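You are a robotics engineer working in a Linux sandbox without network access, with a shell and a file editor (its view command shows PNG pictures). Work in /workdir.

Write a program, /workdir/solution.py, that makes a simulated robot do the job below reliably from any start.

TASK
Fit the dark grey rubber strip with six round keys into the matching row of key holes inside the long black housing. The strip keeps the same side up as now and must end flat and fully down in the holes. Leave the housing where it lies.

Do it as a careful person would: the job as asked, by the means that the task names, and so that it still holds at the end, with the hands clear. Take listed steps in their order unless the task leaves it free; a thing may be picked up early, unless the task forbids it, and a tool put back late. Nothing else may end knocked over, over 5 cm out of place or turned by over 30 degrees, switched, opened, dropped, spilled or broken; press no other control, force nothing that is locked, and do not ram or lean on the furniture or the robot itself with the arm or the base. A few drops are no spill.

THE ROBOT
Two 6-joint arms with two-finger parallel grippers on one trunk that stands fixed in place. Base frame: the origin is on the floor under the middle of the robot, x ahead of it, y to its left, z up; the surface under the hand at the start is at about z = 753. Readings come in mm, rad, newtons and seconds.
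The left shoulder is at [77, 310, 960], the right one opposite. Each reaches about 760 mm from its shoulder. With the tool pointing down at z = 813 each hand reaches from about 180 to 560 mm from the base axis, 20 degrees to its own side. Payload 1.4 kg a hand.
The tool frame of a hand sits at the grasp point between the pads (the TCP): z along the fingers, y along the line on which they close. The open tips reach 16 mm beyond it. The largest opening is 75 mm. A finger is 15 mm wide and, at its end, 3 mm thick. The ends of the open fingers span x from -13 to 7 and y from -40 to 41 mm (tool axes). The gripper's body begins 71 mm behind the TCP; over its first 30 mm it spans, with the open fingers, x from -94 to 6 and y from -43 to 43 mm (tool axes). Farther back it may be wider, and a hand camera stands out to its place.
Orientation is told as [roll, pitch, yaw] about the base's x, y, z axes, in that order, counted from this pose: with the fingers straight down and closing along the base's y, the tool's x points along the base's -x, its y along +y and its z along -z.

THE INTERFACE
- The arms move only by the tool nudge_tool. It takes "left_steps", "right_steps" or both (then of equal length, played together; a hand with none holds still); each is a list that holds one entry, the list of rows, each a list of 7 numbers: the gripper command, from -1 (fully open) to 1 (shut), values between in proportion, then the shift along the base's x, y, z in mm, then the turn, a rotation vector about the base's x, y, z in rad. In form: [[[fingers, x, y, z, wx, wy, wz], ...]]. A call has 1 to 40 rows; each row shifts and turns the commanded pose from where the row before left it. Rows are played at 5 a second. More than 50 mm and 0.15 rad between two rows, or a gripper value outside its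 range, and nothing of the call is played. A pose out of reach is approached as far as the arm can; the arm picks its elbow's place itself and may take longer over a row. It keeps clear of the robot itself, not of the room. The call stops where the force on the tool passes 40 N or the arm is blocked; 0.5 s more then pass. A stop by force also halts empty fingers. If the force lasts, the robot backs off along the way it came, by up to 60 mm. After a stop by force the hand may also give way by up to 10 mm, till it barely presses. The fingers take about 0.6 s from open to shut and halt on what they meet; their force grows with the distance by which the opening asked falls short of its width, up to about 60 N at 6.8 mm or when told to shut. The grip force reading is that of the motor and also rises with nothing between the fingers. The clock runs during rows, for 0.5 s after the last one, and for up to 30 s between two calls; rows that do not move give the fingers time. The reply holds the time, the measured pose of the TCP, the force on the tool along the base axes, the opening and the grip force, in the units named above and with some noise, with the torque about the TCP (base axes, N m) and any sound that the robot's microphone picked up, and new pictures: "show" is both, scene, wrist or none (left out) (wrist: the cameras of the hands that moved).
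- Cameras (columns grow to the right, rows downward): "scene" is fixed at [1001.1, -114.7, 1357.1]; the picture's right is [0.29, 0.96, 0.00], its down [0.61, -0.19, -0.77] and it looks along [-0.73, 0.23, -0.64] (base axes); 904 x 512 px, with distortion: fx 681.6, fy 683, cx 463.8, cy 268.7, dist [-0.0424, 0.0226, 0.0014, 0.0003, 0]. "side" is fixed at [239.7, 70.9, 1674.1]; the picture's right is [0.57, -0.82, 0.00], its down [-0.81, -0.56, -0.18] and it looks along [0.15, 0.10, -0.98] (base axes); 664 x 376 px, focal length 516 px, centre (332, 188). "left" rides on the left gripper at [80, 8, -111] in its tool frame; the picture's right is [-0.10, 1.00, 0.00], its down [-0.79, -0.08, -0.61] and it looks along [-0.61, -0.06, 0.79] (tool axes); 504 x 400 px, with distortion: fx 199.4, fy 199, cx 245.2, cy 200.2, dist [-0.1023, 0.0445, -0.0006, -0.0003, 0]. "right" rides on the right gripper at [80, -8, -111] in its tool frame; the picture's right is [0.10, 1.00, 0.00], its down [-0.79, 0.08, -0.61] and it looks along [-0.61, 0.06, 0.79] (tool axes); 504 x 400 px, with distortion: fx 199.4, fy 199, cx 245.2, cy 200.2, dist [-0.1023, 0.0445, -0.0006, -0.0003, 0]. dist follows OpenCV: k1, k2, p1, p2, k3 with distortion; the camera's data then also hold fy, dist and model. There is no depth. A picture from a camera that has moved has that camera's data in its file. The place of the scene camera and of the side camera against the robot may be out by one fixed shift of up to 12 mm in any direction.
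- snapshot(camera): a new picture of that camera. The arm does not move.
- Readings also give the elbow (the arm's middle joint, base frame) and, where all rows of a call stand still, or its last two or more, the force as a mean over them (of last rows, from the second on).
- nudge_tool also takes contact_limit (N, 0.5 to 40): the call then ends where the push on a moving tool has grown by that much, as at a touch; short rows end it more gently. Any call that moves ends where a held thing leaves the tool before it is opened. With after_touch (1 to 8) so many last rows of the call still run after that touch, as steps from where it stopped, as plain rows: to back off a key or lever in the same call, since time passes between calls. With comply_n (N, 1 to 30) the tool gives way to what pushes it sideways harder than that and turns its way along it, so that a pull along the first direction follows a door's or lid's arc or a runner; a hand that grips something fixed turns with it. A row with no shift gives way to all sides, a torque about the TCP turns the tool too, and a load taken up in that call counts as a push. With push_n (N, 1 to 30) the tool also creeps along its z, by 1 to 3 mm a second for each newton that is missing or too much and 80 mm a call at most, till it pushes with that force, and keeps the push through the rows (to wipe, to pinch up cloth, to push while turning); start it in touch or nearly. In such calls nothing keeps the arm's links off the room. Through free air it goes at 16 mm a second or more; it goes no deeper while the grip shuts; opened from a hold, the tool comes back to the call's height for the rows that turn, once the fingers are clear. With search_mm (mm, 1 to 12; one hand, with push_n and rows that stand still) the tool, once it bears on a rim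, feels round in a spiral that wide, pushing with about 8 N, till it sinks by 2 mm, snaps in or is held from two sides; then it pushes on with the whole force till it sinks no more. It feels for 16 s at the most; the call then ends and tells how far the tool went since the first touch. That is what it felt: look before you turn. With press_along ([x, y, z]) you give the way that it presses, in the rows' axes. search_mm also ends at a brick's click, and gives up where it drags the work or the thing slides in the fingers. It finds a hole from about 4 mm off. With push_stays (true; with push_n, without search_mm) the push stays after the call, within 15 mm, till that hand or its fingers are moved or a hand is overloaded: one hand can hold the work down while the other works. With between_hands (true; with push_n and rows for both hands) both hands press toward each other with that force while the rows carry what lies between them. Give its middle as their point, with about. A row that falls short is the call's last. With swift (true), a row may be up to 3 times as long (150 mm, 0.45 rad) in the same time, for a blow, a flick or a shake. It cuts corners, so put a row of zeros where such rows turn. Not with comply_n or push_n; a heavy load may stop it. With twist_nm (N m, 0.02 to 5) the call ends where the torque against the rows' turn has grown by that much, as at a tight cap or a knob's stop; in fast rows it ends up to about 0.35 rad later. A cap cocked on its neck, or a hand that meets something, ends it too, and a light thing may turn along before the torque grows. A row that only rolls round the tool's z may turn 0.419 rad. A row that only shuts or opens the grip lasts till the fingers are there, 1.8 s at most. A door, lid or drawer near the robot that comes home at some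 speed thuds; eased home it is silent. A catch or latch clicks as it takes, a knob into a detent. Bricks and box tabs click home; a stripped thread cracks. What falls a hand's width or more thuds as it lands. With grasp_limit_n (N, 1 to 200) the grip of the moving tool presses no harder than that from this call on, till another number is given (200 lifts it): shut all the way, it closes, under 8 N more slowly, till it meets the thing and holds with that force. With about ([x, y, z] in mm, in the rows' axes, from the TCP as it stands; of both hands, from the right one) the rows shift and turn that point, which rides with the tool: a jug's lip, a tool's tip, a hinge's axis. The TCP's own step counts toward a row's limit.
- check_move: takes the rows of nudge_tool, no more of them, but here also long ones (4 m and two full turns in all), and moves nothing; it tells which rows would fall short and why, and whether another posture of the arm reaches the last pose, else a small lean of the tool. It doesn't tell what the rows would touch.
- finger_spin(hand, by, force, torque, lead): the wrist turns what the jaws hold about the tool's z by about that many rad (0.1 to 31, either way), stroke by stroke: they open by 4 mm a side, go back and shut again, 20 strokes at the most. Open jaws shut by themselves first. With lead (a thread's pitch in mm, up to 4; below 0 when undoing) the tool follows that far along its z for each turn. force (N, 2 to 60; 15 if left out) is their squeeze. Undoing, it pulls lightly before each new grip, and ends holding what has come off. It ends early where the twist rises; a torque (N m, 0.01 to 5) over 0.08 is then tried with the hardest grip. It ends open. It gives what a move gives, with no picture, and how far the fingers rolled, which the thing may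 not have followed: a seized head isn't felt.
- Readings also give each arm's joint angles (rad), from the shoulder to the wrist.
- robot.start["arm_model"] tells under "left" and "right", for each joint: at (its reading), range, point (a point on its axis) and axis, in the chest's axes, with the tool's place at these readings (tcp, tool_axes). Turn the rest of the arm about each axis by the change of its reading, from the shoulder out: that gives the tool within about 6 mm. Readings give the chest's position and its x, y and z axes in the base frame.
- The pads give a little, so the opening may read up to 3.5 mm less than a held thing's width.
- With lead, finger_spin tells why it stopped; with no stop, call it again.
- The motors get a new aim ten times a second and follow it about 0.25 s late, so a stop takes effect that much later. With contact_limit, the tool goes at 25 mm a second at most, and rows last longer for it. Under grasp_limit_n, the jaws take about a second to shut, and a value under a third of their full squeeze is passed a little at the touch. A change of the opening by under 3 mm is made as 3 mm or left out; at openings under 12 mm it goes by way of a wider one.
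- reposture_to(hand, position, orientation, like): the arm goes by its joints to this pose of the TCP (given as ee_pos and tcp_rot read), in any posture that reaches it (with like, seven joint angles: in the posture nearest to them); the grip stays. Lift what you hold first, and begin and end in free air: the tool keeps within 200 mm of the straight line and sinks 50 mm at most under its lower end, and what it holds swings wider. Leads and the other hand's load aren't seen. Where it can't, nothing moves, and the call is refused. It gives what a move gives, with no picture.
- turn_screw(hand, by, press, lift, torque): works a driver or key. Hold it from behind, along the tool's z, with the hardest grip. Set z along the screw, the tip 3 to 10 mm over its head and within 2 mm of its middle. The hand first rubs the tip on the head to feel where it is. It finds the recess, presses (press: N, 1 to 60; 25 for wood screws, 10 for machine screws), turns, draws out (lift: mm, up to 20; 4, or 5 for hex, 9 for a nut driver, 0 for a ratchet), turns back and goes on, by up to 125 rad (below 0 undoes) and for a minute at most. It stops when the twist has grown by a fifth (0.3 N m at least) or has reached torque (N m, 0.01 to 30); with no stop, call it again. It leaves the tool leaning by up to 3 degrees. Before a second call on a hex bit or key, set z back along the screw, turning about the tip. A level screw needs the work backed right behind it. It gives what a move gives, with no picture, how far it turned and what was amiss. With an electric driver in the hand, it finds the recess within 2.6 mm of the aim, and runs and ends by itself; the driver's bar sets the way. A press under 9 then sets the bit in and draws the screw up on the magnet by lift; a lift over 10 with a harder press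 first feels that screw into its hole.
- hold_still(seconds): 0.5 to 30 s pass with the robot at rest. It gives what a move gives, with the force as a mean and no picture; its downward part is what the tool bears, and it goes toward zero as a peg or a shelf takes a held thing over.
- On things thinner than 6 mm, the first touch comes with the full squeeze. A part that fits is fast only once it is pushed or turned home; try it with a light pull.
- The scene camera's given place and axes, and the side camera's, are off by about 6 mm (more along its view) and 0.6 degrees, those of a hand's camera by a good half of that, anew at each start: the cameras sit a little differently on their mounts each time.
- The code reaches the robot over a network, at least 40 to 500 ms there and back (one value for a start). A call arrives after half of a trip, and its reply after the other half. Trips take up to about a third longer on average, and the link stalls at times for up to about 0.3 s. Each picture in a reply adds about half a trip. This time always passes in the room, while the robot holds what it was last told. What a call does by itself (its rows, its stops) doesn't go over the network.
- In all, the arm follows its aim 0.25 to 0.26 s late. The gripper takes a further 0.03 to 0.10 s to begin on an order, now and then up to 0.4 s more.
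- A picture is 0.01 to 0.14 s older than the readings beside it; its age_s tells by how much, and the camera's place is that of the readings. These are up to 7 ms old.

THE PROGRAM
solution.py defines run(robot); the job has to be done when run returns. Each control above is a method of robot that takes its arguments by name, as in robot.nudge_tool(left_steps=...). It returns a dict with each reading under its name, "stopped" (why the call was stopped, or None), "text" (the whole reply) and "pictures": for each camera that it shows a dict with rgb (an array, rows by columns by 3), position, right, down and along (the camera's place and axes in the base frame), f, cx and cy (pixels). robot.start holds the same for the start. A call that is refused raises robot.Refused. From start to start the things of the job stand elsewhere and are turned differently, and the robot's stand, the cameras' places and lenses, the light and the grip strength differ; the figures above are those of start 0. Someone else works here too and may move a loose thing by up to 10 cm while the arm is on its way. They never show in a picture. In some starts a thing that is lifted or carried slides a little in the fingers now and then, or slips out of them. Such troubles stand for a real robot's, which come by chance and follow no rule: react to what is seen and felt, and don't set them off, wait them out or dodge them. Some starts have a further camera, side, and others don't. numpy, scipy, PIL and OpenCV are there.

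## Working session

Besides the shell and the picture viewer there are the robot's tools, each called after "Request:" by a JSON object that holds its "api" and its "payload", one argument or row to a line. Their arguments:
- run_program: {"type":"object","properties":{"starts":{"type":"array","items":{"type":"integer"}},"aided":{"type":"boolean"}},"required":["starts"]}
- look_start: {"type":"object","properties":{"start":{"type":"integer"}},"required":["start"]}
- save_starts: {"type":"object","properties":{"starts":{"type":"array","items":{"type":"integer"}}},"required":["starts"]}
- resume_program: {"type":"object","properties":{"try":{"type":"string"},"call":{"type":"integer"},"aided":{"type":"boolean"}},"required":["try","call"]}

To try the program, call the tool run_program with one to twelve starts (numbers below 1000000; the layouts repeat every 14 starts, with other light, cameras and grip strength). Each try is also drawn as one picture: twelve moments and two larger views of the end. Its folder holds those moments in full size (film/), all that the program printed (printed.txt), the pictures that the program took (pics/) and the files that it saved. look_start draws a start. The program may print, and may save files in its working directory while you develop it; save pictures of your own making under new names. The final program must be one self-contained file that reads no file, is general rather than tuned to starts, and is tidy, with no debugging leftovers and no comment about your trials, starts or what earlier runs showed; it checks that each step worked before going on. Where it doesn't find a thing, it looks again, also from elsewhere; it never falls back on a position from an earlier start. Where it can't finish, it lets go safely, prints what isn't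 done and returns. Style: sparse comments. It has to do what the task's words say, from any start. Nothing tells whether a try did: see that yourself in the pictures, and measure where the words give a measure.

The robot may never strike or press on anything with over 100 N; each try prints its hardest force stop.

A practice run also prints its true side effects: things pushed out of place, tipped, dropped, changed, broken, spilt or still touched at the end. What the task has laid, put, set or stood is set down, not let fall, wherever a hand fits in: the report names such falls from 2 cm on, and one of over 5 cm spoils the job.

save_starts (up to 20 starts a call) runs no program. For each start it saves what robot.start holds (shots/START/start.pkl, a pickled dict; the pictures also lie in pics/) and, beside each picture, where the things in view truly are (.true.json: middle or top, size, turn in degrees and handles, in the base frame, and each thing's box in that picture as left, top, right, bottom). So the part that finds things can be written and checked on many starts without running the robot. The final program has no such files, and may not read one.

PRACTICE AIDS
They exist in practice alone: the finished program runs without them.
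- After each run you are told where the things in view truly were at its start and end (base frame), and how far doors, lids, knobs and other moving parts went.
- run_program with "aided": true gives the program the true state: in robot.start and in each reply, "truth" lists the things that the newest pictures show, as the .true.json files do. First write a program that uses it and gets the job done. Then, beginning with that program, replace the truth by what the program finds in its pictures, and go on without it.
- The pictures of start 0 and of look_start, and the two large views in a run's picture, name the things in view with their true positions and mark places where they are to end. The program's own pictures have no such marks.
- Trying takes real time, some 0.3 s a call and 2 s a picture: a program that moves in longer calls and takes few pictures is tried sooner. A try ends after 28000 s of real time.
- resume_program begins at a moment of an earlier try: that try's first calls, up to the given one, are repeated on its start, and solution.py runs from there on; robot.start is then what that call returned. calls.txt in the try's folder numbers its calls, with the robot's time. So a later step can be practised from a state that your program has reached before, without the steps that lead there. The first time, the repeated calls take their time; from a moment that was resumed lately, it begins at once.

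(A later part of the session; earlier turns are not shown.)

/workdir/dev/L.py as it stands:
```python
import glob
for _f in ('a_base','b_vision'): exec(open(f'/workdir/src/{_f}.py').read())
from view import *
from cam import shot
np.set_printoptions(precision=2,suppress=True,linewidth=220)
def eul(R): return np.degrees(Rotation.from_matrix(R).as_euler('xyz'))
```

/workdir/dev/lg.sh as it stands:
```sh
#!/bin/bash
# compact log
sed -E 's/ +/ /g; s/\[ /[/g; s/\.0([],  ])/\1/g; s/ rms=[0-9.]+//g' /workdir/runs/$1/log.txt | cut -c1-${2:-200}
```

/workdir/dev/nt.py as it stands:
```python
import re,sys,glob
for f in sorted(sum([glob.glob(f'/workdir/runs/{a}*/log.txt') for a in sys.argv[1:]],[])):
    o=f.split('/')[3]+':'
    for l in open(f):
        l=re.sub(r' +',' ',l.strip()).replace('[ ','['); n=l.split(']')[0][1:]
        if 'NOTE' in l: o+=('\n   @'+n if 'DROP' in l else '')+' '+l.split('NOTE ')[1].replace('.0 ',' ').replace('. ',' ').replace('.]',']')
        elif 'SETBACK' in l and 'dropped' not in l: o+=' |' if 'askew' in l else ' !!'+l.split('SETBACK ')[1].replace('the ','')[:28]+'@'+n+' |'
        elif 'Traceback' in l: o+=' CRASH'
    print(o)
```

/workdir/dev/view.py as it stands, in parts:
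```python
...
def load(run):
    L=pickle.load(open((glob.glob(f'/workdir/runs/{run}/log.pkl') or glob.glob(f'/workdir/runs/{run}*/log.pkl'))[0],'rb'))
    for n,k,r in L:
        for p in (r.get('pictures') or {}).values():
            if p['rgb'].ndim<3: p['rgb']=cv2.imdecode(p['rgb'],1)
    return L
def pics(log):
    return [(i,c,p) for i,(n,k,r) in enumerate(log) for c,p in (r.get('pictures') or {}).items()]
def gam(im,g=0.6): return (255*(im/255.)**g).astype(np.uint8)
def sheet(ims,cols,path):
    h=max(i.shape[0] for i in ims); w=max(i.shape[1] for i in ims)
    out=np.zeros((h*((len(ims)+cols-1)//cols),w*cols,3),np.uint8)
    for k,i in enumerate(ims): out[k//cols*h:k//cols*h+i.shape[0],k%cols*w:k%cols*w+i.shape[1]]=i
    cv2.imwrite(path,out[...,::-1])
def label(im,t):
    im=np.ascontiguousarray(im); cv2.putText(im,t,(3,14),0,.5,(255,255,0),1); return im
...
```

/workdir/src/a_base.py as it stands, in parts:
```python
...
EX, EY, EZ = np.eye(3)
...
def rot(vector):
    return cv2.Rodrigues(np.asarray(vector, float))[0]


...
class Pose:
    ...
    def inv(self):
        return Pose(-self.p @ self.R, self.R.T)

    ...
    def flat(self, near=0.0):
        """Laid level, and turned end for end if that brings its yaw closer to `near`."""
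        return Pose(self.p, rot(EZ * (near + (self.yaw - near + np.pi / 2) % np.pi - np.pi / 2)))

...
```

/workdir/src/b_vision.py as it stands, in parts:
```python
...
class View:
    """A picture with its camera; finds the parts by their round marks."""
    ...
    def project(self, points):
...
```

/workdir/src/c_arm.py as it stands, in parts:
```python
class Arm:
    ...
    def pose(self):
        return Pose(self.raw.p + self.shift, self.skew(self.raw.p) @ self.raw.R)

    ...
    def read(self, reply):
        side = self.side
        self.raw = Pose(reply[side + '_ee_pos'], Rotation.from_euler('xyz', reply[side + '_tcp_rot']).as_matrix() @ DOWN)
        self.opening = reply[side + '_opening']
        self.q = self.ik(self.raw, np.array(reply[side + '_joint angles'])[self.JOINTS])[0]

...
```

Request:
{"api": "run_program", "payload": {
  "starts": [60,63,67,69,71,65],
  "aided": true
}}

```text
start 60: the program ran to its end; ended at 63 s after 45 calls; force stops 0; side effects: none; picture: runs/032_start60/film.png
truly, at the start (base frame, mm): silicone key strip middle [462.0, 70.0, 757.0], turned 150.0 degrees; key holes top [414.0, -43.0, 755.0], turned -14.0 degrees; inspection stamp middle [350.0, 185.0, 792.0], turned 0.0 degrees; ink pad middle [485.0, 192.0, 761.0], turned -90.0 degrees; panel housing middle [409.0, -63.0, 768.0], turned -14.0 degrees; lot card middle [316.0, -250.0, 761.0], turned -90.0 degrees; key strip tray middle [440.0, -250.0, 771.0], turned -92.0 degrees; tester mains plug middle [645.0, 238.0, 819.0], turned 0.0 degrees; circuit board middle [364.0, -407.0, 793.0], turned -135.0 degrees; green tested bin middle [650.0, 20.0, 783.0], turned -91.0 degrees; circuit board middle [411.0, -396.0, 765.0], turned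 -149.0 degrees; circuit board middle [379.0, -399.0, 766.0], turned -105.0 degrees; circuit board middle [423.0, -404.0, 784.0], turned -115.0 degrees; circuit board middle [366.0, -426.0, 783.0], turned -93.0 degrees; circuit board middle [446.0, -401.0, 772.0], turned 94.0 degrees; circuit board middle [651.0, 20.0, 762.0], turned -3.0 degrees
truly, at the end (base frame, mm): silicone key strip middle [448.0, 36.0, 757.0], turned 157.0 degrees; key holes top [414.0, -43.0, 755.0], turned -14.0 degrees; circuit board middle [364.0, -407.0, 793.0], turned -135.0 degrees; circuit board middle [366.0, -426.0, 783.0], turned -93.0 degrees; circuit board middle [379.0, -399.0, 766.0], turned -105.0 degrees; circuit board middle [393.0, -449.0, 774.0], turned -126.0 degrees; circuit board middle [423.0, -404.0, 784.0], turned -115.0 degrees; circuit board middle [411.0, -396.0, 765.0], turned -149.0 degrees; circuit board middle [402.0, -473.0, 776.0], turned -39.0 degrees; circuit board middle [428.0, -469.0, 774.0], turned -139.0 degrees; lot card middle [316.0, -250.0, 761.0], turned -90.0 degrees; circuit board middle [446.0, -401.0, 772.0], turned 94.0 degrees; circuit board middle [451.0, -475.0, 776.0], turned -115.0 degrees; inspection stamp middle [350.0, 185.0, 792.0], turned 0.0 degrees; circuit board middle [478.0, -476.0, 777.0], turned -142.0 degrees; key strip tray middle [440.0, -250.0, 771.0], turned -92.0 degrees

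start 63: the program ran to its end; ended at 216 s after 178 calls; force stops 0; side effects: none; picture: runs/032_start63/film.png
truly, at the start (base frame, mm): silicone key strip middle [477.0, -11.0, 757.0], turned -142.0 degrees; key holes top [420.0, -88.0, 755.0], turned 0.0 degrees; inspection stamp middle [350.0, 135.0, 792.0], turned 0.0 degrees; lot card middle [316.0, -300.0, 761.0], turned -90.0 degrees; ink pad middle [485.0, 142.0, 761.0], turned -90.0 degrees; key strip tray middle [440.0, -300.0, 771.0], turned -92.0 degrees; panel housing middle [420.0, -109.0, 768.0], turned 0.0 degrees; circuit board middle [364.0, -457.0, 793.0], turned -135.0 degrees; circuit board middle [411.0, -446.0, 765.0], turned -149.0 degrees; circuit board middle [379.0, -449.0, 766.0], turned -105.0 degrees; circuit board middle [423.0, -454.0, 784.0], turned -115.0 degrees; circuit board middle [366.0, -476.0, 783.0], turned -93.0 degrees; circuit board middle [446.0, -451.0, 772.0], turned 94.0 degrees; circuit board middle [393.0, -499.0, 774.0], turned -126.0 degrees; circuit board middle [499.0, -446.0, 771.0], turned -84.0 degrees; tester mains plug middle [645.0, 188.0, 819.0], turned 0.0 degrees
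truly, at the end (base frame, mm): silicone key strip middle [418.0, -56.0, 757.0], turned -179.0 degrees; key holes top [420.0, -90.0, 755.0], turned 1.0 degrees; circuit board middle [364.0, -457.0, 793.0], turned -135.0 degrees; circuit board middle [366.0, -476.0, 783.0], turned -93.0 degrees; circuit board middle [379.0, -449.0, 766.0], turned -105.0 degrees; circuit board middle [423.0, -454.0, 784.0], turned -115.0 degrees; lot card middle [316.0, -300.0, 761.0], turned -90.0 degrees; circuit board middle [411.0, -446.0, 765.0], turned -149.0 degrees; circuit board middle [393.0, -499.0, 774.0], turned -126.0 degrees; circuit board middle [402.0, -523.0, 776.0], turned -39.0 degrees; circuit board middle [446.0, -451.0, 772.0], turned 94.0 degrees; circuit board middle [428.0, -519.0, 774.0], turned -139.0 degrees; circuit board middle [451.0, -525.0, 776.0], turned -115.0 degrees; key strip tray middle [440.0, -300.0, 771.0], turned -92.0 degrees; circuit board middle [478.0, -526.0, 777.0], turned -142.0 degrees; circuit board middle [499.0, -446.0, 771.0], turned -84.0 degrees
truly, parts that move: tester lid turns from 0 (shut) to 100 (open) degrees: -0 at the start, -0 to -0 on the way, -0 at the end

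start 67: the program ran to its end; ended at 766 s after 583 calls; force stops 0; side effects: none; picture: runs/032_start67/film.png
truly, at the start (base frame, mm): silicone key strip middle [343.0, 102.0, 757.0], turned 25.0 degrees; key holes top [420.0, 12.0, 755.0], turned 0.0 degrees; inspection stamp middle [350.0, 235.0, 792.0], turned 0.0 degrees; ink pad middle [485.0, 242.0, 761.0], turned -90.0 degrees; lot card middle [316.0, -200.0, 761.0], turned -90.0 degrees; panel housing middle [420.0, -9.0, 768.0], turned 0.0 degrees; key strip tray middle [440.0, -200.0, 771.0], turned -92.0 degrees; tester mains plug middle [645.0, 288.0, 819.0], turned 0.0 degrees; circuit board middle [364.0, -357.0, 793.0], turned -135.0 degrees; green tested bin middle [650.0, 70.0, 783.0], turned -91.0 degrees; circuit board middle [379.0, -349.0, 766.0], turned -105.0 degrees; circuit board middle [411.0, -346.0, 765.0], turned -149.0 degrees; circuit board middle [366.0, -376.0, 783.0], turned -93.0 degrees; circuit board middle [651.0, 70.0, 762.0], turned -3.0 degrees; circuit board middle [423.0, -354.0, 784.0], turned -115.0 degrees; circuit board middle [446.0, -351.0, 772.0], turned 94.0 degrees
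truly, at the end (base frame, mm): silicone key strip middle [415.0, 65.0, 757.0], turned 0.0 degrees; key holes top [420.0, 12.0, 755.0], turned 0.0 degrees; circuit board middle [364.0, -357.0, 793.0], turned -135.0 degrees; circuit board middle [366.0, -376.0, 783.0], turned -93.0 degrees; circuit board middle [393.0, -399.0, 774.0], turned -126.0 degrees; circuit board middle [379.0, -349.0, 766.0], turned -105.0 degrees; circuit board middle [402.0, -423.0, 776.0], turned -39.0 degrees; circuit board middle [423.0, -354.0, 784.0], turned -115.0 degrees; inspection stamp middle [350.0, 235.0, 792.0], turned 0.0 degrees; circuit board middle [428.0, -419.0, 774.0], turned -139.0 degrees; circuit board middle [411.0, -346.0, 765.0], turned -149.0 degrees; circuit board middle [451.0, -425.0, 776.0], turned -115.0 degrees; circuit board middle [446.0, -351.0, 772.0], turned 94.0 degrees; circuit board middle [478.0, -426.0, 777.0], turned -142.0 degrees; lot card middle [316.0, -200.0, 761.0], turned -90.0 degrees; circuit board middle [499.0, -346.0, 771.0], turned -84.0 degrees

start 69: the program ran to its end; ended at 478 s after 255 calls; force stops 0; side effects: keys is still touched; picture: runs/032_start69/film.png
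truly, at the start (base frame, mm): silicone key strip middle [329.0, 129.0, 757.0], turned 134.0 degrees; key holes top [405.0, -16.0, 755.0], turned -177.0 degrees; inspection stamp middle [350.0, 235.0, 792.0], turned 0.0 degrees; panel housing middle [404.0, 5.0, 768.0], turned -177.0 degrees; lot card middle [316.0, -200.0, 761.0], turned -90.0 degrees; ink pad middle [485.0, 242.0, 761.0], turned -90.0 degrees; key strip tray middle [440.0, -200.0, 771.0], turned -92.0 degrees; circuit board middle [364.0, -357.0, 793.0], turned -135.0 degrees; tester mains plug middle [645.0, 288.0, 819.0], turned 0.0 degrees; circuit board middle [380.0, -349.0, 766.0], turned -105.0 degrees; circuit board middle [411.0, -346.0, 765.0], turned -149.0 degrees; circuit board middle [366.0, -376.0, 783.0], turned -93.0 degrees; circuit board middle [423.0, -354.0, 784.0], turned -115.0 degrees; circuit board middle [446.0, -351.0, 772.0], turned 94.0 degrees; circuit board middle [393.0, -399.0, 774.0], turned -126.0 degrees; green tested bin middle [650.0, 70.0, 783.0], turned -91.0 degrees
truly, at the end (base frame, mm): silicone key strip middle [256.0, 411.0, 965.0], turned -180.0 degrees; key holes top [404.0, -13.0, 755.0], turned -178.0 degrees; circuit board middle [364.0, -357.0, 793.0], turned -135.0 degrees; circuit board middle [366.0, -376.0, 783.0], turned -93.0 degrees; circuit board middle [393.0, -399.0, 774.0], turned -126.0 degrees; circuit board middle [380.0, -349.0, 766.0], turned -105.0 degrees; circuit board middle [402.0, -423.0, 776.0], turned -39.0 degrees; circuit board middle [423.0, -354.0, 784.0], turned -115.0 degrees; circuit board middle [428.0, -419.0, 774.0], turned -139.0 degrees; circuit board middle [411.0, -346.0, 765.0], turned -149.0 degrees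; inspection stamp middle [350.0, 235.0, 792.0], turned 0.0 degrees; circuit board middle [451.0, -425.0, 776.0], turned -115.0 degrees; circuit board middle [446.0, -351.0, 772.0], turned 94.0 degrees; circuit board middle [478.0, -426.0, 777.0], turned -142.0 degrees; lot card middle [316.0, -200.0, 761.0], turned -90.0 degrees; circuit board middle [499.0, -346.0, 771.0], turned -84.0 degrees
truly, parts that move: tester lid turns from 0 (shut) to 100 (open) degrees: -0 at the start, -0 to -0 on the way, -0 at the end

start 71: the program ran to its end; ended at 369 s after 231 calls; force stops 0; side effects: none; picture: runs/032_start71/film.png
truly, at the start (base frame, mm): silicone key strip middle [423.0, 28.0, 757.0], turned 18.0 degrees; key holes top [435.0, -105.0, 755.0], turned 167.0 degrees; inspection stamp middle [400.0, 185.0, 792.0], turned 0.0 degrees; lot card middle [366.0, -250.0, 761.0], turned -90.0 degrees; key strip tray middle [490.0, -250.0, 771.0], turned -92.0 degrees; panel housing middle [440.0, -84.0, 768.0], turned 167.0 degrees; circuit board middle [414.0, -407.0, 793.0], turned -135.0 degrees; ink pad middle [535.0, 192.0, 761.0], turned -90.0 degrees; circuit board middle [416.0, -426.0, 783.0], turned -93.0 degrees; circuit board middle [429.0, -399.0, 766.0], turned -105.0 degrees; circuit board middle [461.0, -396.0, 765.0], turned -149.0 degrees; circuit board middle [473.0, -404.0, 784.0], turned -115.0 degrees; circuit board middle [496.0, -401.0, 772.0], turned 94.0 degrees; circuit board middle [443.0, -449.0, 774.0], turned -126.0 degrees; circuit board middle [549.0, -396.0, 771.0], turned -84.0 degrees; circuit board middle [478.0, -469.0, 774.0], turned -139.0 degrees
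truly, at the end (base frame, mm): silicone key strip middle [433.0, -107.0, 764.0], turned -13.0 degrees; key holes top [433.0, -108.0, 755.0], turned 167.0 degrees; circuit board middle [414.0, -407.0, 793.0], turned -135.0 degrees; circuit board middle [416.0, -426.0, 783.0], turned -93.0 degrees; circuit board middle [429.0, -399.0, 766.0], turned -105.0 degrees; circuit board middle [443.0, -449.0, 774.0], turned -126.0 degrees; circuit board middle [461.0, -396.0, 765.0], turned -149.0 degrees; circuit board middle [473.0, -404.0, 784.0], turned -115.0 degrees; lot card middle [366.0, -250.0, 761.0], turned -90.0 degrees; circuit board middle [478.0, -469.0, 774.0], turned -139.0 degrees; circuit board middle [496.0, -401.0, 772.0], turned 94.0 degrees; circuit board middle [501.0, -475.0, 776.0], turned -115.0 degrees; inspection stamp middle [400.0, 185.0, 792.0], turned 0.0 degrees; circuit board middle [528.0, -476.0, 777.0], turned -142.0 degrees; key strip tray middle [490.0, -250.0, 771.0], turned -92.0 degrees; circuit board middle [549.0, -396.0, 771.0], turned -84.0 degrees

start 65: the program ran to its end; ended at 817 s after 529 calls; force stops 0; side effects: none; picture: runs/032_start65/film.png
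truly, at the start (base frame, mm): silicone key strip middle [417.0, 6.0, 757.0], turned -23.0 degrees; key holes top [413.0, -82.0, 755.0], turned -8.0 degrees; inspection stamp middle [350.0, 185.0, 792.0], turned 0.0 degrees; lot card middle [316.0, -250.0, 761.0], turned -90.0 degrees; panel housing middle [410.0, -103.0, 768.0], turned -8.0 degrees; ink pad middle [485.0, 192.0, 761.0], turned -90.0 degrees; key strip tray middle [440.0, -250.0, 771.0], turned -92.0 degrees; circuit board middle [364.0, -407.0, 793.0], turned -135.0 degrees; circuit board middle [411.0, -396.0, 765.0], turned -149.0 degrees; circuit board middle [379.0, -399.0, 766.0], turned -105.0 degrees; circuit board middle [366.0, -426.0, 783.0], turned -93.0 degrees; circuit board middle [423.0, -404.0, 784.0], turned -115.0 degrees; circuit board middle [446.0, -401.0, 772.0], turned 94.0 degrees; circuit board middle [393.0, -449.0, 774.0], turned -126.0 degrees; circuit board middle [499.0, -396.0, 771.0], turned -84.0 degrees; tester mains plug middle [645.0, 238.0, 819.0], turned 0.0 degrees
truly, at the end (base frame, mm): silicone key strip middle [412.0, -91.0, 769.0], turned -5.0 degrees; key holes top [413.0, -91.0, 755.0], turned -5.0 degrees; circuit board middle [364.0, -407.0, 793.0], turned -135.0 degrees; circuit board middle [366.0, -426.0, 783.0], turned -93.0 degrees; circuit board middle [379.0, -399.0, 766.0], turned -105.0 degrees; circuit board middle [393.0, -449.0, 774.0], turned -126.0 degrees; circuit board middle [423.0, -404.0, 784.0], turned -115.0 degrees; circuit board middle [411.0, -396.0, 765.0], turned -149.0 degrees; circuit board middle [402.0, -473.0, 776.0], turned -39.0 degrees; circuit board middle [428.0, -469.0, 774.0], turned -139.0 degrees;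 lot card middle [316.0, -250.0, 761.0], turned -90.0 degrees; circuit board middle [446.0, -401.0, 772.0], turned 94.0 degrees; circuit board middle [451.0, -475.0, 776.0], turned -115.0 degrees; circuit board middle [478.0, -476.0, 777.0], turned -142.0 degrees; inspection stamp middle [350.0, 185.0, 792.0], turned 0.0 degrees; circuit board middle [499.0, -396.0, 771.0], turned -84.0 degrees
truly, parts that move: tester lid turns from 0 (shut) to 100 (open) degrees: -0 at the start, -0 to -0 on the way, -0 at the end
```

```bash
cd /workdir; python dev/nt.py 032
```

```text
032_start60:
   @42 DROP 0.72 [14 85 2] t180 y-9
032_start63:
   @43 DROP 0.56 [37 49 2] t0 y24
   @86 DROP 0.59 [24 35 4] t58 y13 rescue -57 [26 36 -0] gap 15.51 face 0.84 -> [-1 44 2] t0 y4 |
   @175 DROP 0.85 [-1 34 2] t180 y0
032_start65: !!strip is not where it was se@13 |
   @122 DROP 1.2 [1 -4 10] t36 y0 rescue -29 [0 -2 5] gap 7.19 face -0.48 -> [3 -3 16] t47 y0 !!fingers did not get strip al@155 | rescue -29 [2 -1 5] gap 6.58 face -0.48 -> [0 -5 12] t58 y0 !!fingers did not get strip al@190 | rescue -57 [1 -2 7] gap 10.09 face -0.84 -> [3 -6 14] t46 y0 !!fingers did not get strip al@224 | rescue -29 [3 -8 8] gap 11.41 face -0.48 -> [-3 46 2] t0 y-1 |
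   @319 DROP 0.89 [-1 0 14] t147 y0 !!strip was not found@352 | !!strip was not found@377 | !!strip was not found@401 | !!strip was not found@427 | !!strip was not found@452 | !!strip was not found@478 | !!strip was not found@503 | !!strip was not found@528 |
032_start67: !!left arm was stopped@39 |
   @82 DROP 0.56 [-35 40 2] t0 y14 !!strip does not lie right in @125 | rescue 0 [2 -6 8] gap 9.26 face 0.0 -> [-1 53 2] t0 y0 | !!strip could not be lined up@221 | !!strip could not be lined up@291 | !!strip could not be lined up@362 | !!strip could not be lined up@433 | !!strip could not be lined up@504 | !!strip could not be lined up@570 |
032_start69:
   @44 DROP 0.98 [19 -39 17] t51 y-11 rescue 57 [18 -37 14] gap 8.63 face 0.84 -> [3 -95 4] t58 y0 | rescue 57 [1 -96 0] -> [0 -110 94] t88 y0 | !!strip was not found@129 | !!strip was not found@154 | !!strip was not found@179 | !!strip was not found@204 | !!strip was not found@229 | !!strip was not found@254 |
032_start71:
   @51 DROP 1.19 [-1 -2 9] t28 y-1 rescue 29 [1 1 5] gap 5.76 face -0.48 -> [0 1 8] t41 y0 !!housing is not where it was @82 | !!housing was not found@104 | !!housing was not found@125 | !!housing was not found@146 | !!housing was not found@167 | !!housing was not found@188 | !!housing was not found@209 | !!housing was not found@230 |
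```

```bash
cd /workdir; dev/lg.sh 032_start67 190 | awk -F'[][]' '$2>=196 && $2<=221' | cut -c1-170; echo; dev/lg.sh 032_start69 170 | awk -F'[][]' '$2>=84 && $2<=106'; echo;  dev/lg.sh 032_start71 170 | awk -F'[][]' '$2>=62 && $2<=84'
```

```text
[196] mv [-2.02 1.21 -2.66] bend 1.51 [-1.47 -3.02 0.24 0.1 -2.51 0.93] [0.02 -3.76 3.43 -4.5 0. 0. ]
[197] strip [427.56 81.62 762.2 ] [0. -0.17 1.28] n=6/6 T [419, 65, 757] 0 0 [753, 762] H [420, 12] 0.0
[197] miss [-2.96 1.92 -3.96]
[198] mv [0.9 -0.49 1.43] bend 1.52 [-1.47 -3.02 0.24 0.1 -2.51 0.93] [0.02 -2.9 3.76 -4.38 0. 0. ]
[199] strip [427.2 81.51 762.65] [-0. 0.06 1.21] n=6/6 T [419, 65, 757] 0 0 [753, 762] H [420, 12] 0.0
[199] miss [1.33 -0.44 1.18]
[200] mv [-0.24 0.02 -1.12] bend 1.53 [-1.47 -3.02 0.24 0.1 -2.51 0.93] [-0.14 -2.88 2.19 -4.38 0. 0. ]
[201] strip [426.7 81.27 761.81] [-0. 0.13 1.17] n=6/6 T [419, 65, 757] 0 0 [753, 762] H [420, 12] 0.0
[201] miss [0.3 0.35 -0.27]
[202] fingers 21.2 15.2 [-0.3 0. -0.1]
[203] held [3.39 -1.37 17.43] [179.97 -8.31 -179.77] 15.2 6 T [419, 66, 757] 0 1 [753, 762] H [420, 12] 0.0
[203] bite 3.75 [7.63 -1.37 20.6 ]
[204] mv [0.3 0.3 -0.76] bend 1.47 [-1.47 -5.24 3.05 -2.4 -2.51 0.93] [0. 0. 0. 0. 0. 0.]
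[205] held [3.42 -1.12 17.36] [179.96 -8.19 -179.74] 15.2 6 T [419, 66, 797] 0 1 [792, 801] H [420, 12] 0.0
[206] mv [0.25 1.6 0.45] bend 1.08 [-0.48 -1.92 -2.2 0.98 -2.89 -0.37] [0. 0. 0. 0. 0. 0.]
[207] held [3.39 -1.13 17.61] [-179.99 -8.08 179.96] 15.2 6 T [422, 5, 799] 1 6 [793, 805] H [420, 12] 0.0
[207] rel [1.57 -7.29 42.12] [6.03 -0.54 0.52] fit [7.25 40.46] | H [425.71 26.55 761. ] [-0.33 0.29 0.85] n=12/13
[208] mv [2.02 -0.1 1.86] bend 1.07 [0.1 -1.25 -0.72 1.05 -3.9 -0.96] [0. 0. 0. 0. 0. 0.]
[209] held [3.42 -1.17 17.89] [180. -8.06 -179.99] 15.2 6 T [421, 5, 799] 0 6 [793, 804] H [420, 12] 0.0
[209] rel [1. -7.7 41.64] [5.65 -0.62 -0. ] fit [7.09 40.05] | H [426.69 27.33 761.91] [-0.24 0.5 1. ] n=13/14
[210] mv [-0.48 1. 0.48] bend 1.06 [0.12 -0.3 -1.83 0.35 -4.89 -0.96] [0. 0. 0. 0. 0. 0.]
[211] held [3.31 -1.33 17.55] [-180. -8.05 180. ] 15.2 6 T [419, 6, 800] 0 6 [795, 805] H [420, 12] 0.0
[211] rel [-0.67 -6.57 43.36] [5.92 -0.01 0.02] fit [5.91 41.17] | H [427.02 27.92 760.62] [-0.22 0.5 1.07] n=13/13
[212] mv [-1.36 1.31 -3.6 ] bend 1.06 [-0.02 -4.46 0.65 -2.95 -5.72 -0.96] [0. 0. 0. 0. 0. 0.]
[213] held [3.64 -1.23 17.7 ] [180. -8.14 -179.98] 15.2 6 T [419, 7, 794] 0 7 [788, 800] H [420, 12] 0.0
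[213] rel [-1.52 -5.41 36.97] [5.95 0.59 0.04] fit [4.98 35.36] | H [426.75 28.17 761.18] [0.14 0.5 1.12] n=13/13
[214] mv [0.91 -1.75 0.31] bend 1.05 [-0.33 -5.32 2.74 -2.95 -4.74 -0.96] [0. 0. 0. 0. 0. 0.]
[215] held [3.46 -1.08 17.87] [179.99 -8.06 -179.96] 15.2 6 T [422, 4, 798] 0 6 [792, 803] H [420, 12] 0.0
[215] rel [1.58 -7.93 40.29] [5.28 -0.37 -0.19] fit [7.64 38.45] | H [426.68 27.25 762.55] [0.19 0.6 1.01] n=14/15
[216] mv [-0.24 -0.41 -0.08] bend 1.04 [-0.24 -5.21 2.4 -2.61 -3.74 -1.96] [0. 0. 0. 0. 0. 0.]
[217] held [3.63 -1.21 17.43] [-180. -8.08 179.96] 15.2 6 T [420, 5, 800] 0 6 [794, 805] H [420, 12] 0.0
[217] rel [0.39 -7.19 42.94] [5.74 0.2 0.21] fit [6.71 40.93] | H [425.99 26.79 761.19] [0.08 0.48 0.94] n=12/12
[218] mv [0.17 -0.43 -0.23] bend 1.05 [-0.39 -5.29 2.26 -1.88 -3.83 -1.96] [0. 0. 0. 0. 0. 0.]
[219] held [3.57 -1.42 17.92] [179.99 -8.07 -179.97] 15.2 6 T [420, 5, 797] 0 6 [791, 802] H [420, 12] 0.0
[219] rel [0.4 -7.54 40.41] [6.51 0.28 0.06] fit [6.81 38.48] | H [426.28 26.12 761.3 ] [-0.81 0.13 0.88] n=13/14
[220] mv [0.7 0.66 0.44] bend 1.09 [0.32 -5.23 2.77 -2.33 -3.71 -1.49] [0. 0. 0. 0. 0. 0.]
[221] held [3.6 -1.21 17.75] [180. -8.07 180. ] 15.2 6 T [419, 5, 798] 0 6 [793, 803] H [420, 12] 0.0
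[221] rel [-1.01 -7.43 40.64] [4.77 -0.77 -0.33] fit [7.23 39.2 ] | H [427.23 28.14 762.64] [0.13 0.9 1.17] n=15/15
[221] SETBACK the strip could not be lined up

[84] mv [-0.21 -1.74 3.64] bend 1.77 [-0.6 0.61 3.72 -5.55 0.4 0.99] [0. 0. 0. 0. 0. 0.]
[86] mv [-2.04 -2.33 -4.26] bend 1.5 [-2.53 -1.16 0.49 -0.74 1.75 0.56] [0. 0. 0. 0. 0. 0.]
[87] survey [(np.float32(5.3), 55), (np.float32(5.4), 56)] T [398, 82, 759] -178 58 [750, 768] H [404, -13] -178.0
[88] mv [-0.14 -1.61 -1.05] bend 1.59 [-3.9 -1.87 -0.01 1.27 0.8 -1.26] [0. 0. 0. 0. 0. 0.]
[90] mv [-0.74 0.48 -1.44] bend 1.67 [-3.97 -2.29 -1.48 2.29 0.8 -1.26] [0. 0. 0. 0. 0. 0.]
[91] NOTE rescue 57 [1. -96. 0.]
[92] mv [-0.51 0.5 -1.04] bend 1.73 [-3.41 -2.67 -2.45 3.09 2.03 -0.93] [0. 0. 0. 0. 0. 0.]
[93] mv [-2.51 2.3 -2.04] bend 1.75 [-3.41 -2.67 -2.45 3.09 2.03 -0.93] [-0.04 0.39 -3.5 1.21 -0.55 0. ]
[94] mv [-0.11 -0.3 -0.24] bend 1.74 [-3.41 -2.67 -2.45 3.09 2.03 -0.93] [-0.04 0.21 -3.52 1.39 -0.98 -0.99]
[95] mv [2.93 -0.45 2.26] bend 1.75 [-3.41 -2.67 -2.45 3.09 2.03 -0.93] [0.86 0.66 -1.29 0.91 -0.9 0.07]
[95] stroke [0. -5.25 0. ] [3.02 -5.87 2.26]
[96] mv [1.37 -0.6 1.16] bend 1.77 [-3.41 -2.67 -2.45 3.09 2.03 -0.93] [1.03 0.53 0.55 -0.15 -1.05 -0.16]
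[96] stroke [0. 1.5 1.5] [1.38 0.84 2.66]
[97] mv [-0.09 0.26 0.86] bend 1.8 [-3.41 -2.67 -2.45 3.09 2.03 -0.93] [1.02 1.46 0.15 -0.52 -1.54 -0.98]
[97] stroke [0. 8.25 3. ] [-0.06 8.52 3.86]
[98] mv [0.55 -0.49 0.76] bend 1.82 [-3.41 -2.67 -2.45 3.09 2.03 -0.93] [0.87 1.57 1.02 -1.17 -1.86 -1.67]
[98] stroke [0. 15. 4.5] [0.56 14.49 5.26]
[99] mv [-0.2 1. 1.49] bend 1.69 [-3.41 -0.27 -3.95 3.3 2.03 -0.93] [0. 0. 0. 0. 0. 0.]
[100] NOTE -> [0 -110 94] t88 y0
[100] SETBACK the strip lies askew
[101] mv [0.81 0.9 0.13] bend 1.15 [-3.16 0.43 -5. 4.04 -0. -2.02] [0. 0. 0. 0. 0. 0.]
[102] final None T [408, 5, 808] -178 90 [793, 823] H [404, -13] -178.0
[103] mv [-0.4 0.3 -1.41] bend 1.04 [-3.16 -0.84 -4.68 3.44 -0. -2.02] [0. 0. 0. 0. 0. 0.]
[104] mv [1.75 -0.35 2.64] bend 1.78 [-2.04 -0.64 -1.06 0.82 -0. -0.64] [0. 0. 0. 0. 0. 0.]
[106] mv [-0.93 1.1 -2.46] bend 1.53 [-1.16 -1.31 -3.38 2.08 1.58 -1.27] [0. 0. 0. 0. 0. 0.]

[62] mv [-1.22 0.53 2.66] bend 1.82 [1.84 1.13 -2.89 1.83 -0.67 4.86] [0. 0. 0. 0. 0. 0.]
[65] mv [-0.65 2.43 -0.48] bend 1.51 [-0.54 -2.19 1.88 1.83 -1.45 4.74] [0. 0. 0. 0. 0. 0.]
[67] mv [-1.8 -0.59 -0.98] bend 1.61 [-0.84 -1.44 -0.86 2.46 -1.45 2.75] [0. 0. 0. 0. 0. 0.]
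[68] NOTE rescue 29 [1. 1. 5.]
[68] NOTE gap 5.76 face -0.48
[69] mv [-2.38 -0.22 0.25] bend 1.43 [-1.29 0.35 -3.74 2.24 -0.39 3.14] [0. 0. 0. 0. 0. 0.]
[70] mv [-1.68 -0.32 -1.38] bend 1.43 [-1.29 0.35 -3.74 2.24 -0.39 3.14] [-0.38 -1.26 0.33 -1.79 -0.24 0. ]
[71] mv [-0.08 -1.22 -0.08] bend 1.44 [-1.29 0.35 -3.74 2.24 -0.39 3.14] [0.11 0.14 -2.36 0.37 -0.24 0.43]
[72] mv [-1.18 0.08 0.02] bend 1.44 [-1.29 0.35 -3.74 2.24 -0.39 3.14] [-0.2 0.76 -3.49 0.45 0.38 0.43]
[73] mv [-1.28 -3.22 6.89] bend 1.45 [-1.29 0.35 -3.74 2.24 -0.39 3.14] [0.43 4.72 -2.14 -4.05 -1.74 0.92]
[74] mv [-1.68 -1.72 6.89] bend 1.44 [-1.29 0.35 -3.74 2.24 -0.39 3.14] [0.01 7. -0.08 -7. -3.88 0.92]
[75] mv [-1.28 -2.92 6.49] bend 1.45 [-1.29 0.35 -3.74 2.24 -0.39 3.14] [0.45 7. 1.38 -7. -6. 0.92]
[76] mv [-1.78 -2.22 6.59] bend 1.45 [-1.29 0.35 -3.74 2.24 -0.39 3.14] [0.47 7. 2.94 -7. -7. 0.92]
[77] mv [-1.98 -1.82 6.59] bend 1.44 [-1.29 0.35 -3.74 2.24 -0.39 3.14] [0.47 7. 4.6 -7. -7. 2.04]
[78] mv [-1.38 -2.92 6.29] bend 1.45 [-1.29 0.35 -3.74 2.24 -0.39 3.14] [1.27 7. 5.72 -7. -7. 3.14]
[79] mv [-2.18 -1.62 5.89] bend 1.45 [-1.29 0.35 -3.74 2.24 -0.39 3.14] [0.7 7. 7. -7. -7. 4.22]
[80] mv [-1.48 -2.82 6.19] bend 1.45 [-1.29 0.35 -3.74 2.24 -0.39 3.14] [1.14 7. 7. -7. -7. 5.48]
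[80] grab [-0.74 -3.1 6.19] 7.84 0.79
[82] NOTE -> [0 1 8] t41 y0
[82] SETBACK the housing is not where it was seen
[83] mv [0. -0.1 2.66] bend 1.29 [-1.29 -0.11 0.85 -3.01 -0.39 3.14] [0. 0. 0. 0. 0. 0.]
```

```bash
cd /workdir/dev; cat > g7.py <<'E'
from L import *
out=[]
for run in ['029_start50','031_start63','032_start60','032_start63','032_start65']:
    L=load(run)
    for i,c,p in pics(L):
        T={t['name']:t for t in L[i][2].get('truth') or []}
        s,h=T.get('silicone key strip'),T.get('key holes')
        if s and s['tilt']>140: out.append((run,i,c,p,s,h))
pickle.dump(out,open('/tmp/flipped.pkl','wb')); print(len(out))
ims=[]; n={}
for run,i,cam,p,s,h in out:
    if cam not in('left','right'): continue
    v=View(p); g=Pose(np.array(s['centre'],float),rot(EZ*np.radians(s['yaw']))).flat(); eye=g.inv@v.pose.p
    if abs(eye[1])>70: continue
    n[run]=n.get(run,0)+1
    if n[run]>(2 if run!='032_start65' else 4): continue
    uv=v.project(np.array(s['centre'],float)); x,y=int(np.clip(uv[0]-50,0,404)),int(np.clip(uv[1]-85,0,250))
    ims.append(label(gam(cv2.resize(p['rgb'][y:y+150,x:x+100],None,fx=3,fy=3,interpolation=cv2.INTER_CUBIC)),f"{run[:3]+run[9:]} {i} t{s['tilt']}"))
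sheet(ims[:10],5,'/tmp/a.png')
E
python g7.py
```

```text
175
```

View /tmp/a.png

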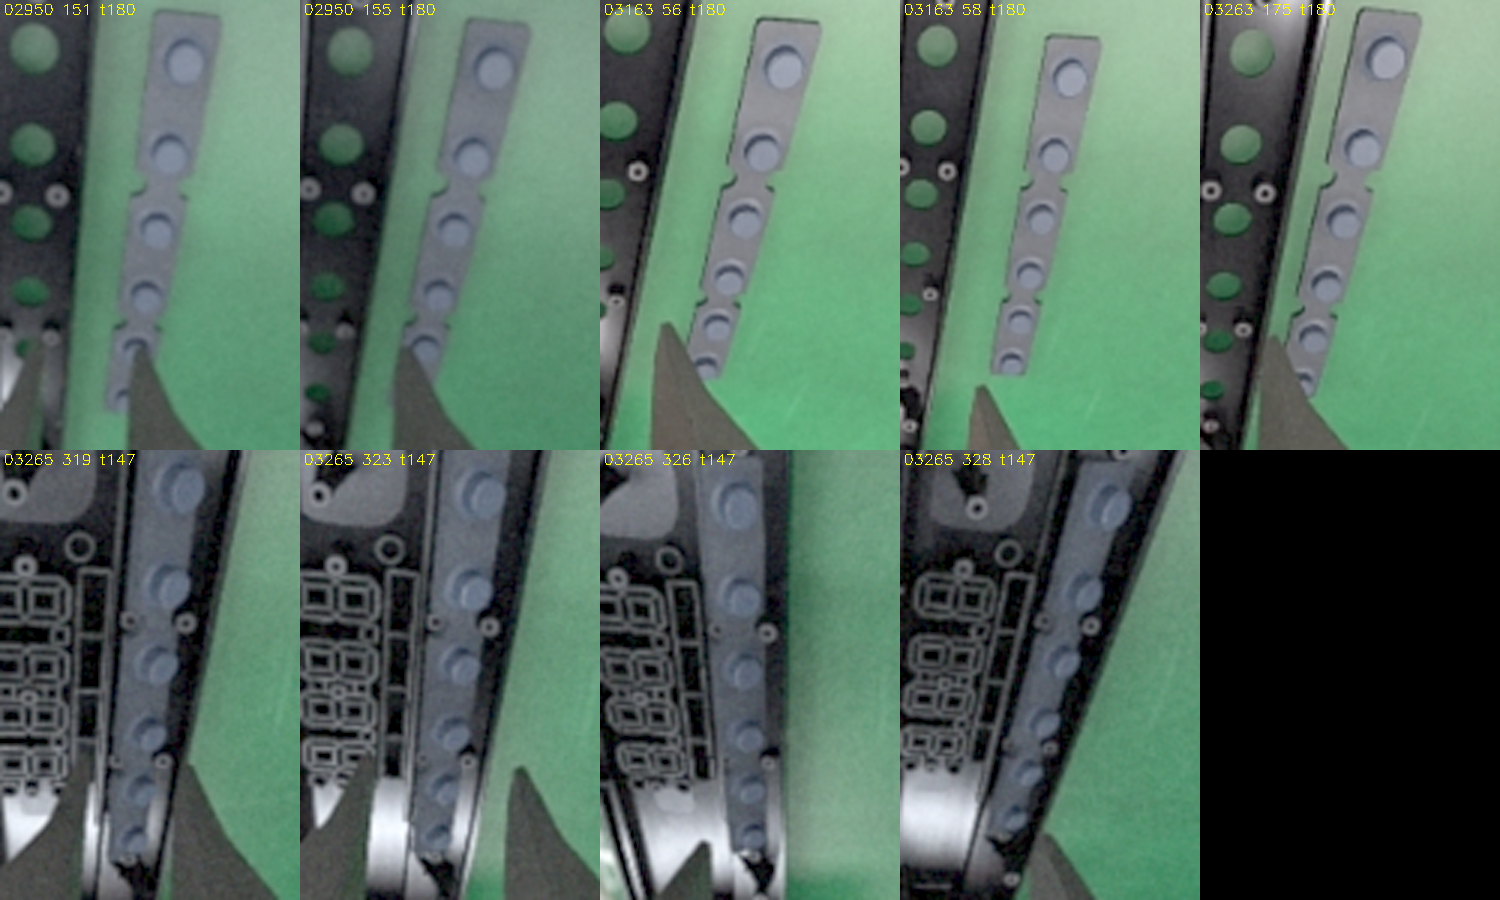

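```bash
cd /workdir/dev; cat > toy.py <<'E'
import mujoco, numpy as np
from scipy.spatial.transform import Rotation as Rt
ROW=[-56.45,-33.6,-11.45,11.45,33.6,56.45]
def model(mu,muf,extra=''):
    keys=''.join(f'<geom type="cylinder" size=".00445 .00285" pos="{x/1e3} 0 -.00615"/>' for x in ROW)
    return mujoco.MjModel.from_xml_string(f'''<mujoco><option timestep=".001" cone="elliptic" impratio="10" integrator="implicitfast"><flag multiccd="enable"/></option>
<default><geom friction="{mu} .005 .0001" solref=".004 1" solimp=".95 .99 .001" density="1150"/></default>
<worldbody><geom type="plane" size="1 1 1"/>{extra}
<body name="s"><freejoint/><geom type="box" size=".0655 .008 .00165" pos="0 0 -.00165"/>{keys}</body>
<body name="h" gravcomp="1"><joint name="x" type="slide" axis="1 0 0" armature="1"/><joint name="y" type="slide" axis="0 1 0" armature="1"/><joint name="z" type="slide" axis="0 0 1" armature="1"/>
<joint name="r" axis="1 0 0" armature=".05"/><joint name="t" axis="0 1 0" armature=".05"/>
<body gravcomp="1"><joint name="a" type="slide" axis="0 1 0" armature=".2"/><geom type="box" size=".0075 .0015 .02" pos=".0075 .0015 .02" priority="1" friction="{muf} .02 .001" condim="4" contype="2" conaffinity="1"/></body>
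<body gravcomp="1"><joint name="b" type="slide" axis="0 -1 0" armature=".2"/><geom type="box" size=".0075 .0015 .02" pos=".0075 -.0015 .02" priority="1" friction="{muf} .02 .001" condim="4" contype="2" conaffinity="1"/></body></body></worldbody>
<equality><joint joint1="a" joint2="b"/></equality>
<actuator><position joint="x" kp="1500" kv="80"/><position joint="y" kp="1500" kv="80"/><position joint="z" kp="1500" kv="80"/><position joint="r" kp="60" kv="3"/><position joint="t" kp="60" kv="3"/>
<position joint="a" kp="16000" kv="120" forcerange="-24 24"/></actuator></mujoco>''')
def roll(d):
    R=Rt.from_quat(d.qpos[[4,5,6,3]]).as_matrix(); return np.degrees(np.arctan2(R[1,2],R[2,2]))
def start(m,r,z,hand):
    d=mujoco.MjData(m); d.qpos[:3]=[0,0,z/1e3]; d.qpos[3:7]=Rt.from_rotvec([-np.radians(r),0,0]).as_quat()[[3,0,1,2]]
    d.ctrl[:]=ctl(hand); d.qpos[7:13]=d.ctrl; d.qpos[13]=d.ctrl[5]; mujoco.mj_step(m,d,200); return d
def ctl(h): return np.array([h[0]/1e3,h[1]/1e3,h[2]/1e3,-np.radians(h[3]),-np.radians(h[4]),h[5]/2e3])
def go(m,d,h,T=.3,rest=100):
    a,b=d.ctrl.copy(),ctl(h); n=int(T*100)
    for k in range(n): d.ctrl[:]=a+(b-a)*(k+1)/n; mujoco.mj_step(m,d,10)
    mujoco.mj_step(m,d,rest)
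def cls(r): r=abs(r); return 'U' if r<15 else 'S' if r<100 else '.'
E
cat > toy1.py <<'E'
from toy import *
rng=np.random.default_rng(0)
for lean in (0,25):
 for name,path in [('A',[(-10,3.5),(-6,4.5),(0,8),(6,11.5),(12,13),(24,13)]),('B',[(-10,4),(-7,5),(-3,9),(1,12),(6,13),(18,12)]),('C',[(-10,3.5),(0,5.5),(10,8.5),(20,11),(30,12.5),(42,12)])]:
  o=''
  for mu,muf in [(.6,1),(.8,.8),(.8,1.2),(1,1),(1,1.5),(1.3,1.3)]:
    m=model(mu,muf); o+='  '
    for k in range(10):
        dz=rng.normal()*1; dy=rng.normal()*1.5; x=11.45-4+rng.normal()*2
        up=3*np.sin(np.radians(lean))
        H=lambda y,z:[x,y+dy-1,z+dz+up+.5+rng.normal()*.6,lean,12,0]
        d=start(m,180,0,H(*path[0]))
        for p in path[1:]: go(m,d,H(*p))
        go(m,d,H(path[-1][0]+5,40),rest=400); o+=cls(roll(d))
  print(lean,name,o)
E
time python toy1.py
```

```text
Traceback (most recent call last):
  File "/workdir/dev/toy1.py", line 7, in <module>
    m=model(mu,muf); o+='  '
  File "/workdir/dev/toy.py", line 6, in model
        return mujoco.MjModel.from_xml_string(f'''<mujoco><option timestep=".001" cone="elliptic" impratio="10" integrator="implicitfast"><flag multiccd="enable"/></option>
               ~~~~~~~~~~~~~~~~~~~~~~~~~~~~~~^^^^^^^^^^^^^^^^^^^^^^^^^^^^^^^^^^^^^^^^^^^^^^^^^^^^^^^^^^^^^^^^^^^^^^^^^^^^^^^^^^^^^^^^^^^^^^^^^^^^^^^^^^^^^^^^^^^^^^^^^^^^^^^
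ValueError: Error: mass and inertia of moving bodies must be larger than mjMINVAL
Element name 'h', id 2, line 5

real	0m0.369s
user	0m0.473s
sys	0m0.067s
```

```bash
cd /workdir/dev; sed -i 's|<body name="h" gravcomp="1">|<body name="h" gravcomp="1"><inertial pos="0 0 0" mass=".05" diaginertia="1e-4 1e-4 1e-4"/>|' toy.py; time python toy1.py
```

```text
0 A   ..........  ..........  ..........  ..........  ..........  ...SSSSS.S
0 B   ..........  ..........  ..........  ..S..S....  ..S..S.S..  S.SS.SSSS.
0 C   ..........  ..........  ..........  ..........  ..........  S.SS....S.
25 A   ..........  ..........  ..........  ..........  ..........  SSSSSS.SSS
25 B   ..........  ..........  ..........  .SSS..S..S  ..S....SS.  .SSS.S..S.
25 C   ..........  ..........  ..........  ..........  ..........  SSSS.SSSSS
real	0m14.891s
user	0m14.955s
sys	0m0.076s
```

```bash
cd /workdir/dev; cat > toy2.py <<'E'
from toy import *
import sys
rng=np.random.default_rng(0)
def run(m,phi,force,loosen,drag,press):
    m.actuator_forcerange[5]=[-2*force,2*force]
    e=lambda s=.7: rng.normal()*s
    x=11.45-4+e(2); y0=e(1.2); z0=5+np.clip(e(.8),-1.3,2)
    d=start(m,180,0,[x,y0,z0,0,12,20])
    go(m,d,[x,y0,z0,0,12,0],T=.5,rest=300)
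    if d.qpos[12]>.006: return 'a'
    go(m,d,[x,y0,z0+12,0,12,0]); go(m,d,[x,y0,z0+12,phi,12,0],T=.6)
    c,s=np.cos(np.radians(phi)),np.sin(np.radians(phi))
    z=8*s+5*c+e(1)-press
    go(m,d,[x,y0,z,phi,12,0])
    w=12.5 if loosen else 0
    go(m,d,[x,y0,z,phi,12,w])
    for k in (1,2,3): go(m,d,[x,y0+drag*k/3+e(),z+e(),phi,12,w])
    go(m,d,[x,y0+drag,z,phi,12,13.5])
    go(m,d,[x,y0+drag+25*s+8,z+25*c,phi,12,13.5],T=.5,rest=500)
    return cls(roll(d))
for phi,force,loosen,drag,press in [(35,4,0,10,2),(45,4,0,10,2),(45,4,0,14,4),(35,4,0,14,4),(45,12,0,14,4),(35,4,1,10,1),(45,4,1,10,1),(45,4,1,6,0)]:
  o=''
  for mu,muf in [(.6,1),(.8,1.2),(1,1),(1.3,1.3)]:
    m=model(mu,muf); o+='  '+''.join(run(m,phi,force,loosen,drag,press) for k in range(12))
  print(phi,force,loosen,drag,press,o)
E
time python toy2.py
```

```text
35 4 0 10 2   ............  ............  US..U.SS.SSS  S..U.SS..S..
45 4 0 10 2   .S.......U.S  ....SUSSS..S  S.SSS....SS.  ...S.SS.....
45 4 0 14 4   S....SS..SSS  .SSSSS.SSS.S  SSSSSSSSSSSS  SSSSSSSSSSSS
35 4 0 14 4   .SS........S  .SSS..SSS.SS  SSSSSSSSSSSS  S.SSSSSUSSSS
45 12 0 14 4   ..SUU..SS..S  ...S...SS..S  .SSS..S...SS  SSSUUSSS.SSS
35 4 1 10 1   USSU.UU.SS.S  .SUS..USSSUU  UUUUUSUUUSS.  SSU..U..SSS.
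45 4 1 10 1   SS.SSSSSSSS.  SSSSS.SSS.U.  ..SSSSSSSSUS  SSUSSSSS..SS
45 4 1 6 0   ............  ............  ............  ............
real	0m44.275s
user	0m44.104s
sys	0m0.044s
```

```bash
cd /workdir/dev; python - <<'E'
s=open('toy2.py').read()
s=s.replace("[(35,4,0,10,2),(45,4,0,10,2),(45,4,0,14,4),(35,4,0,14,4),(45,12,0,14,4),(35,4,1,10,1),(45,4,1,10,1),(45,4,1,6,0)]","[(35,12,1,18,1),(35,12,1,18,3),(35,12,1,18,-1),(28,12,1,18,1),(40,12,1,18,1),(40,12,1,18,3),(40,12,1,18,6),(40,4,0,20,4)]")
open('toy2.py','w').write(s)
E
time python toy2.py
```

```text
35 12 1 18 1   SSSSSSSSSSSS  S.SSSSSS.SS.  SSS.SSSSSSSS  SSSS.SSS.S..
35 12 1 18 3   .S.U.SSSSS.S  SSSSSSSSSSSS  SSSSSSSSSSSS  SSSSSSSSSSSS
35 12 1 18 -1   ..........S.  ...S.....S.S  ..SS.S..S..S  ....SS......
28 12 1 18 1   ..........S.  SSSSU.SS.SSS  S.SSSSSSSSSS  S.SSSSS.SSSS
40 12 1 18 1   .SSSSSSSSS.S  SSSSS.SSSSSS  .SSS..S..SSS  SSSSSSSS.SSS
40 12 1 18 3   S.SSSSS.SSSS  SSSSSSSSSSSS  SSSSSSSSSSS.  SSSSSSSSSSSS
40 12 1 18 6   ...SS...S.S.  SSSSSSSSSSSS  SSSSSSSSSSSS  SSSSSSSSSSSS
40 4 0 20 4   .SSS.S...S..  S.SS.SSS.SSS  SSSSSSSSSSSS  SSSSSSSSSSSS
real	0m41.687s
user	0m41.720s
sys	0m0.034s
```

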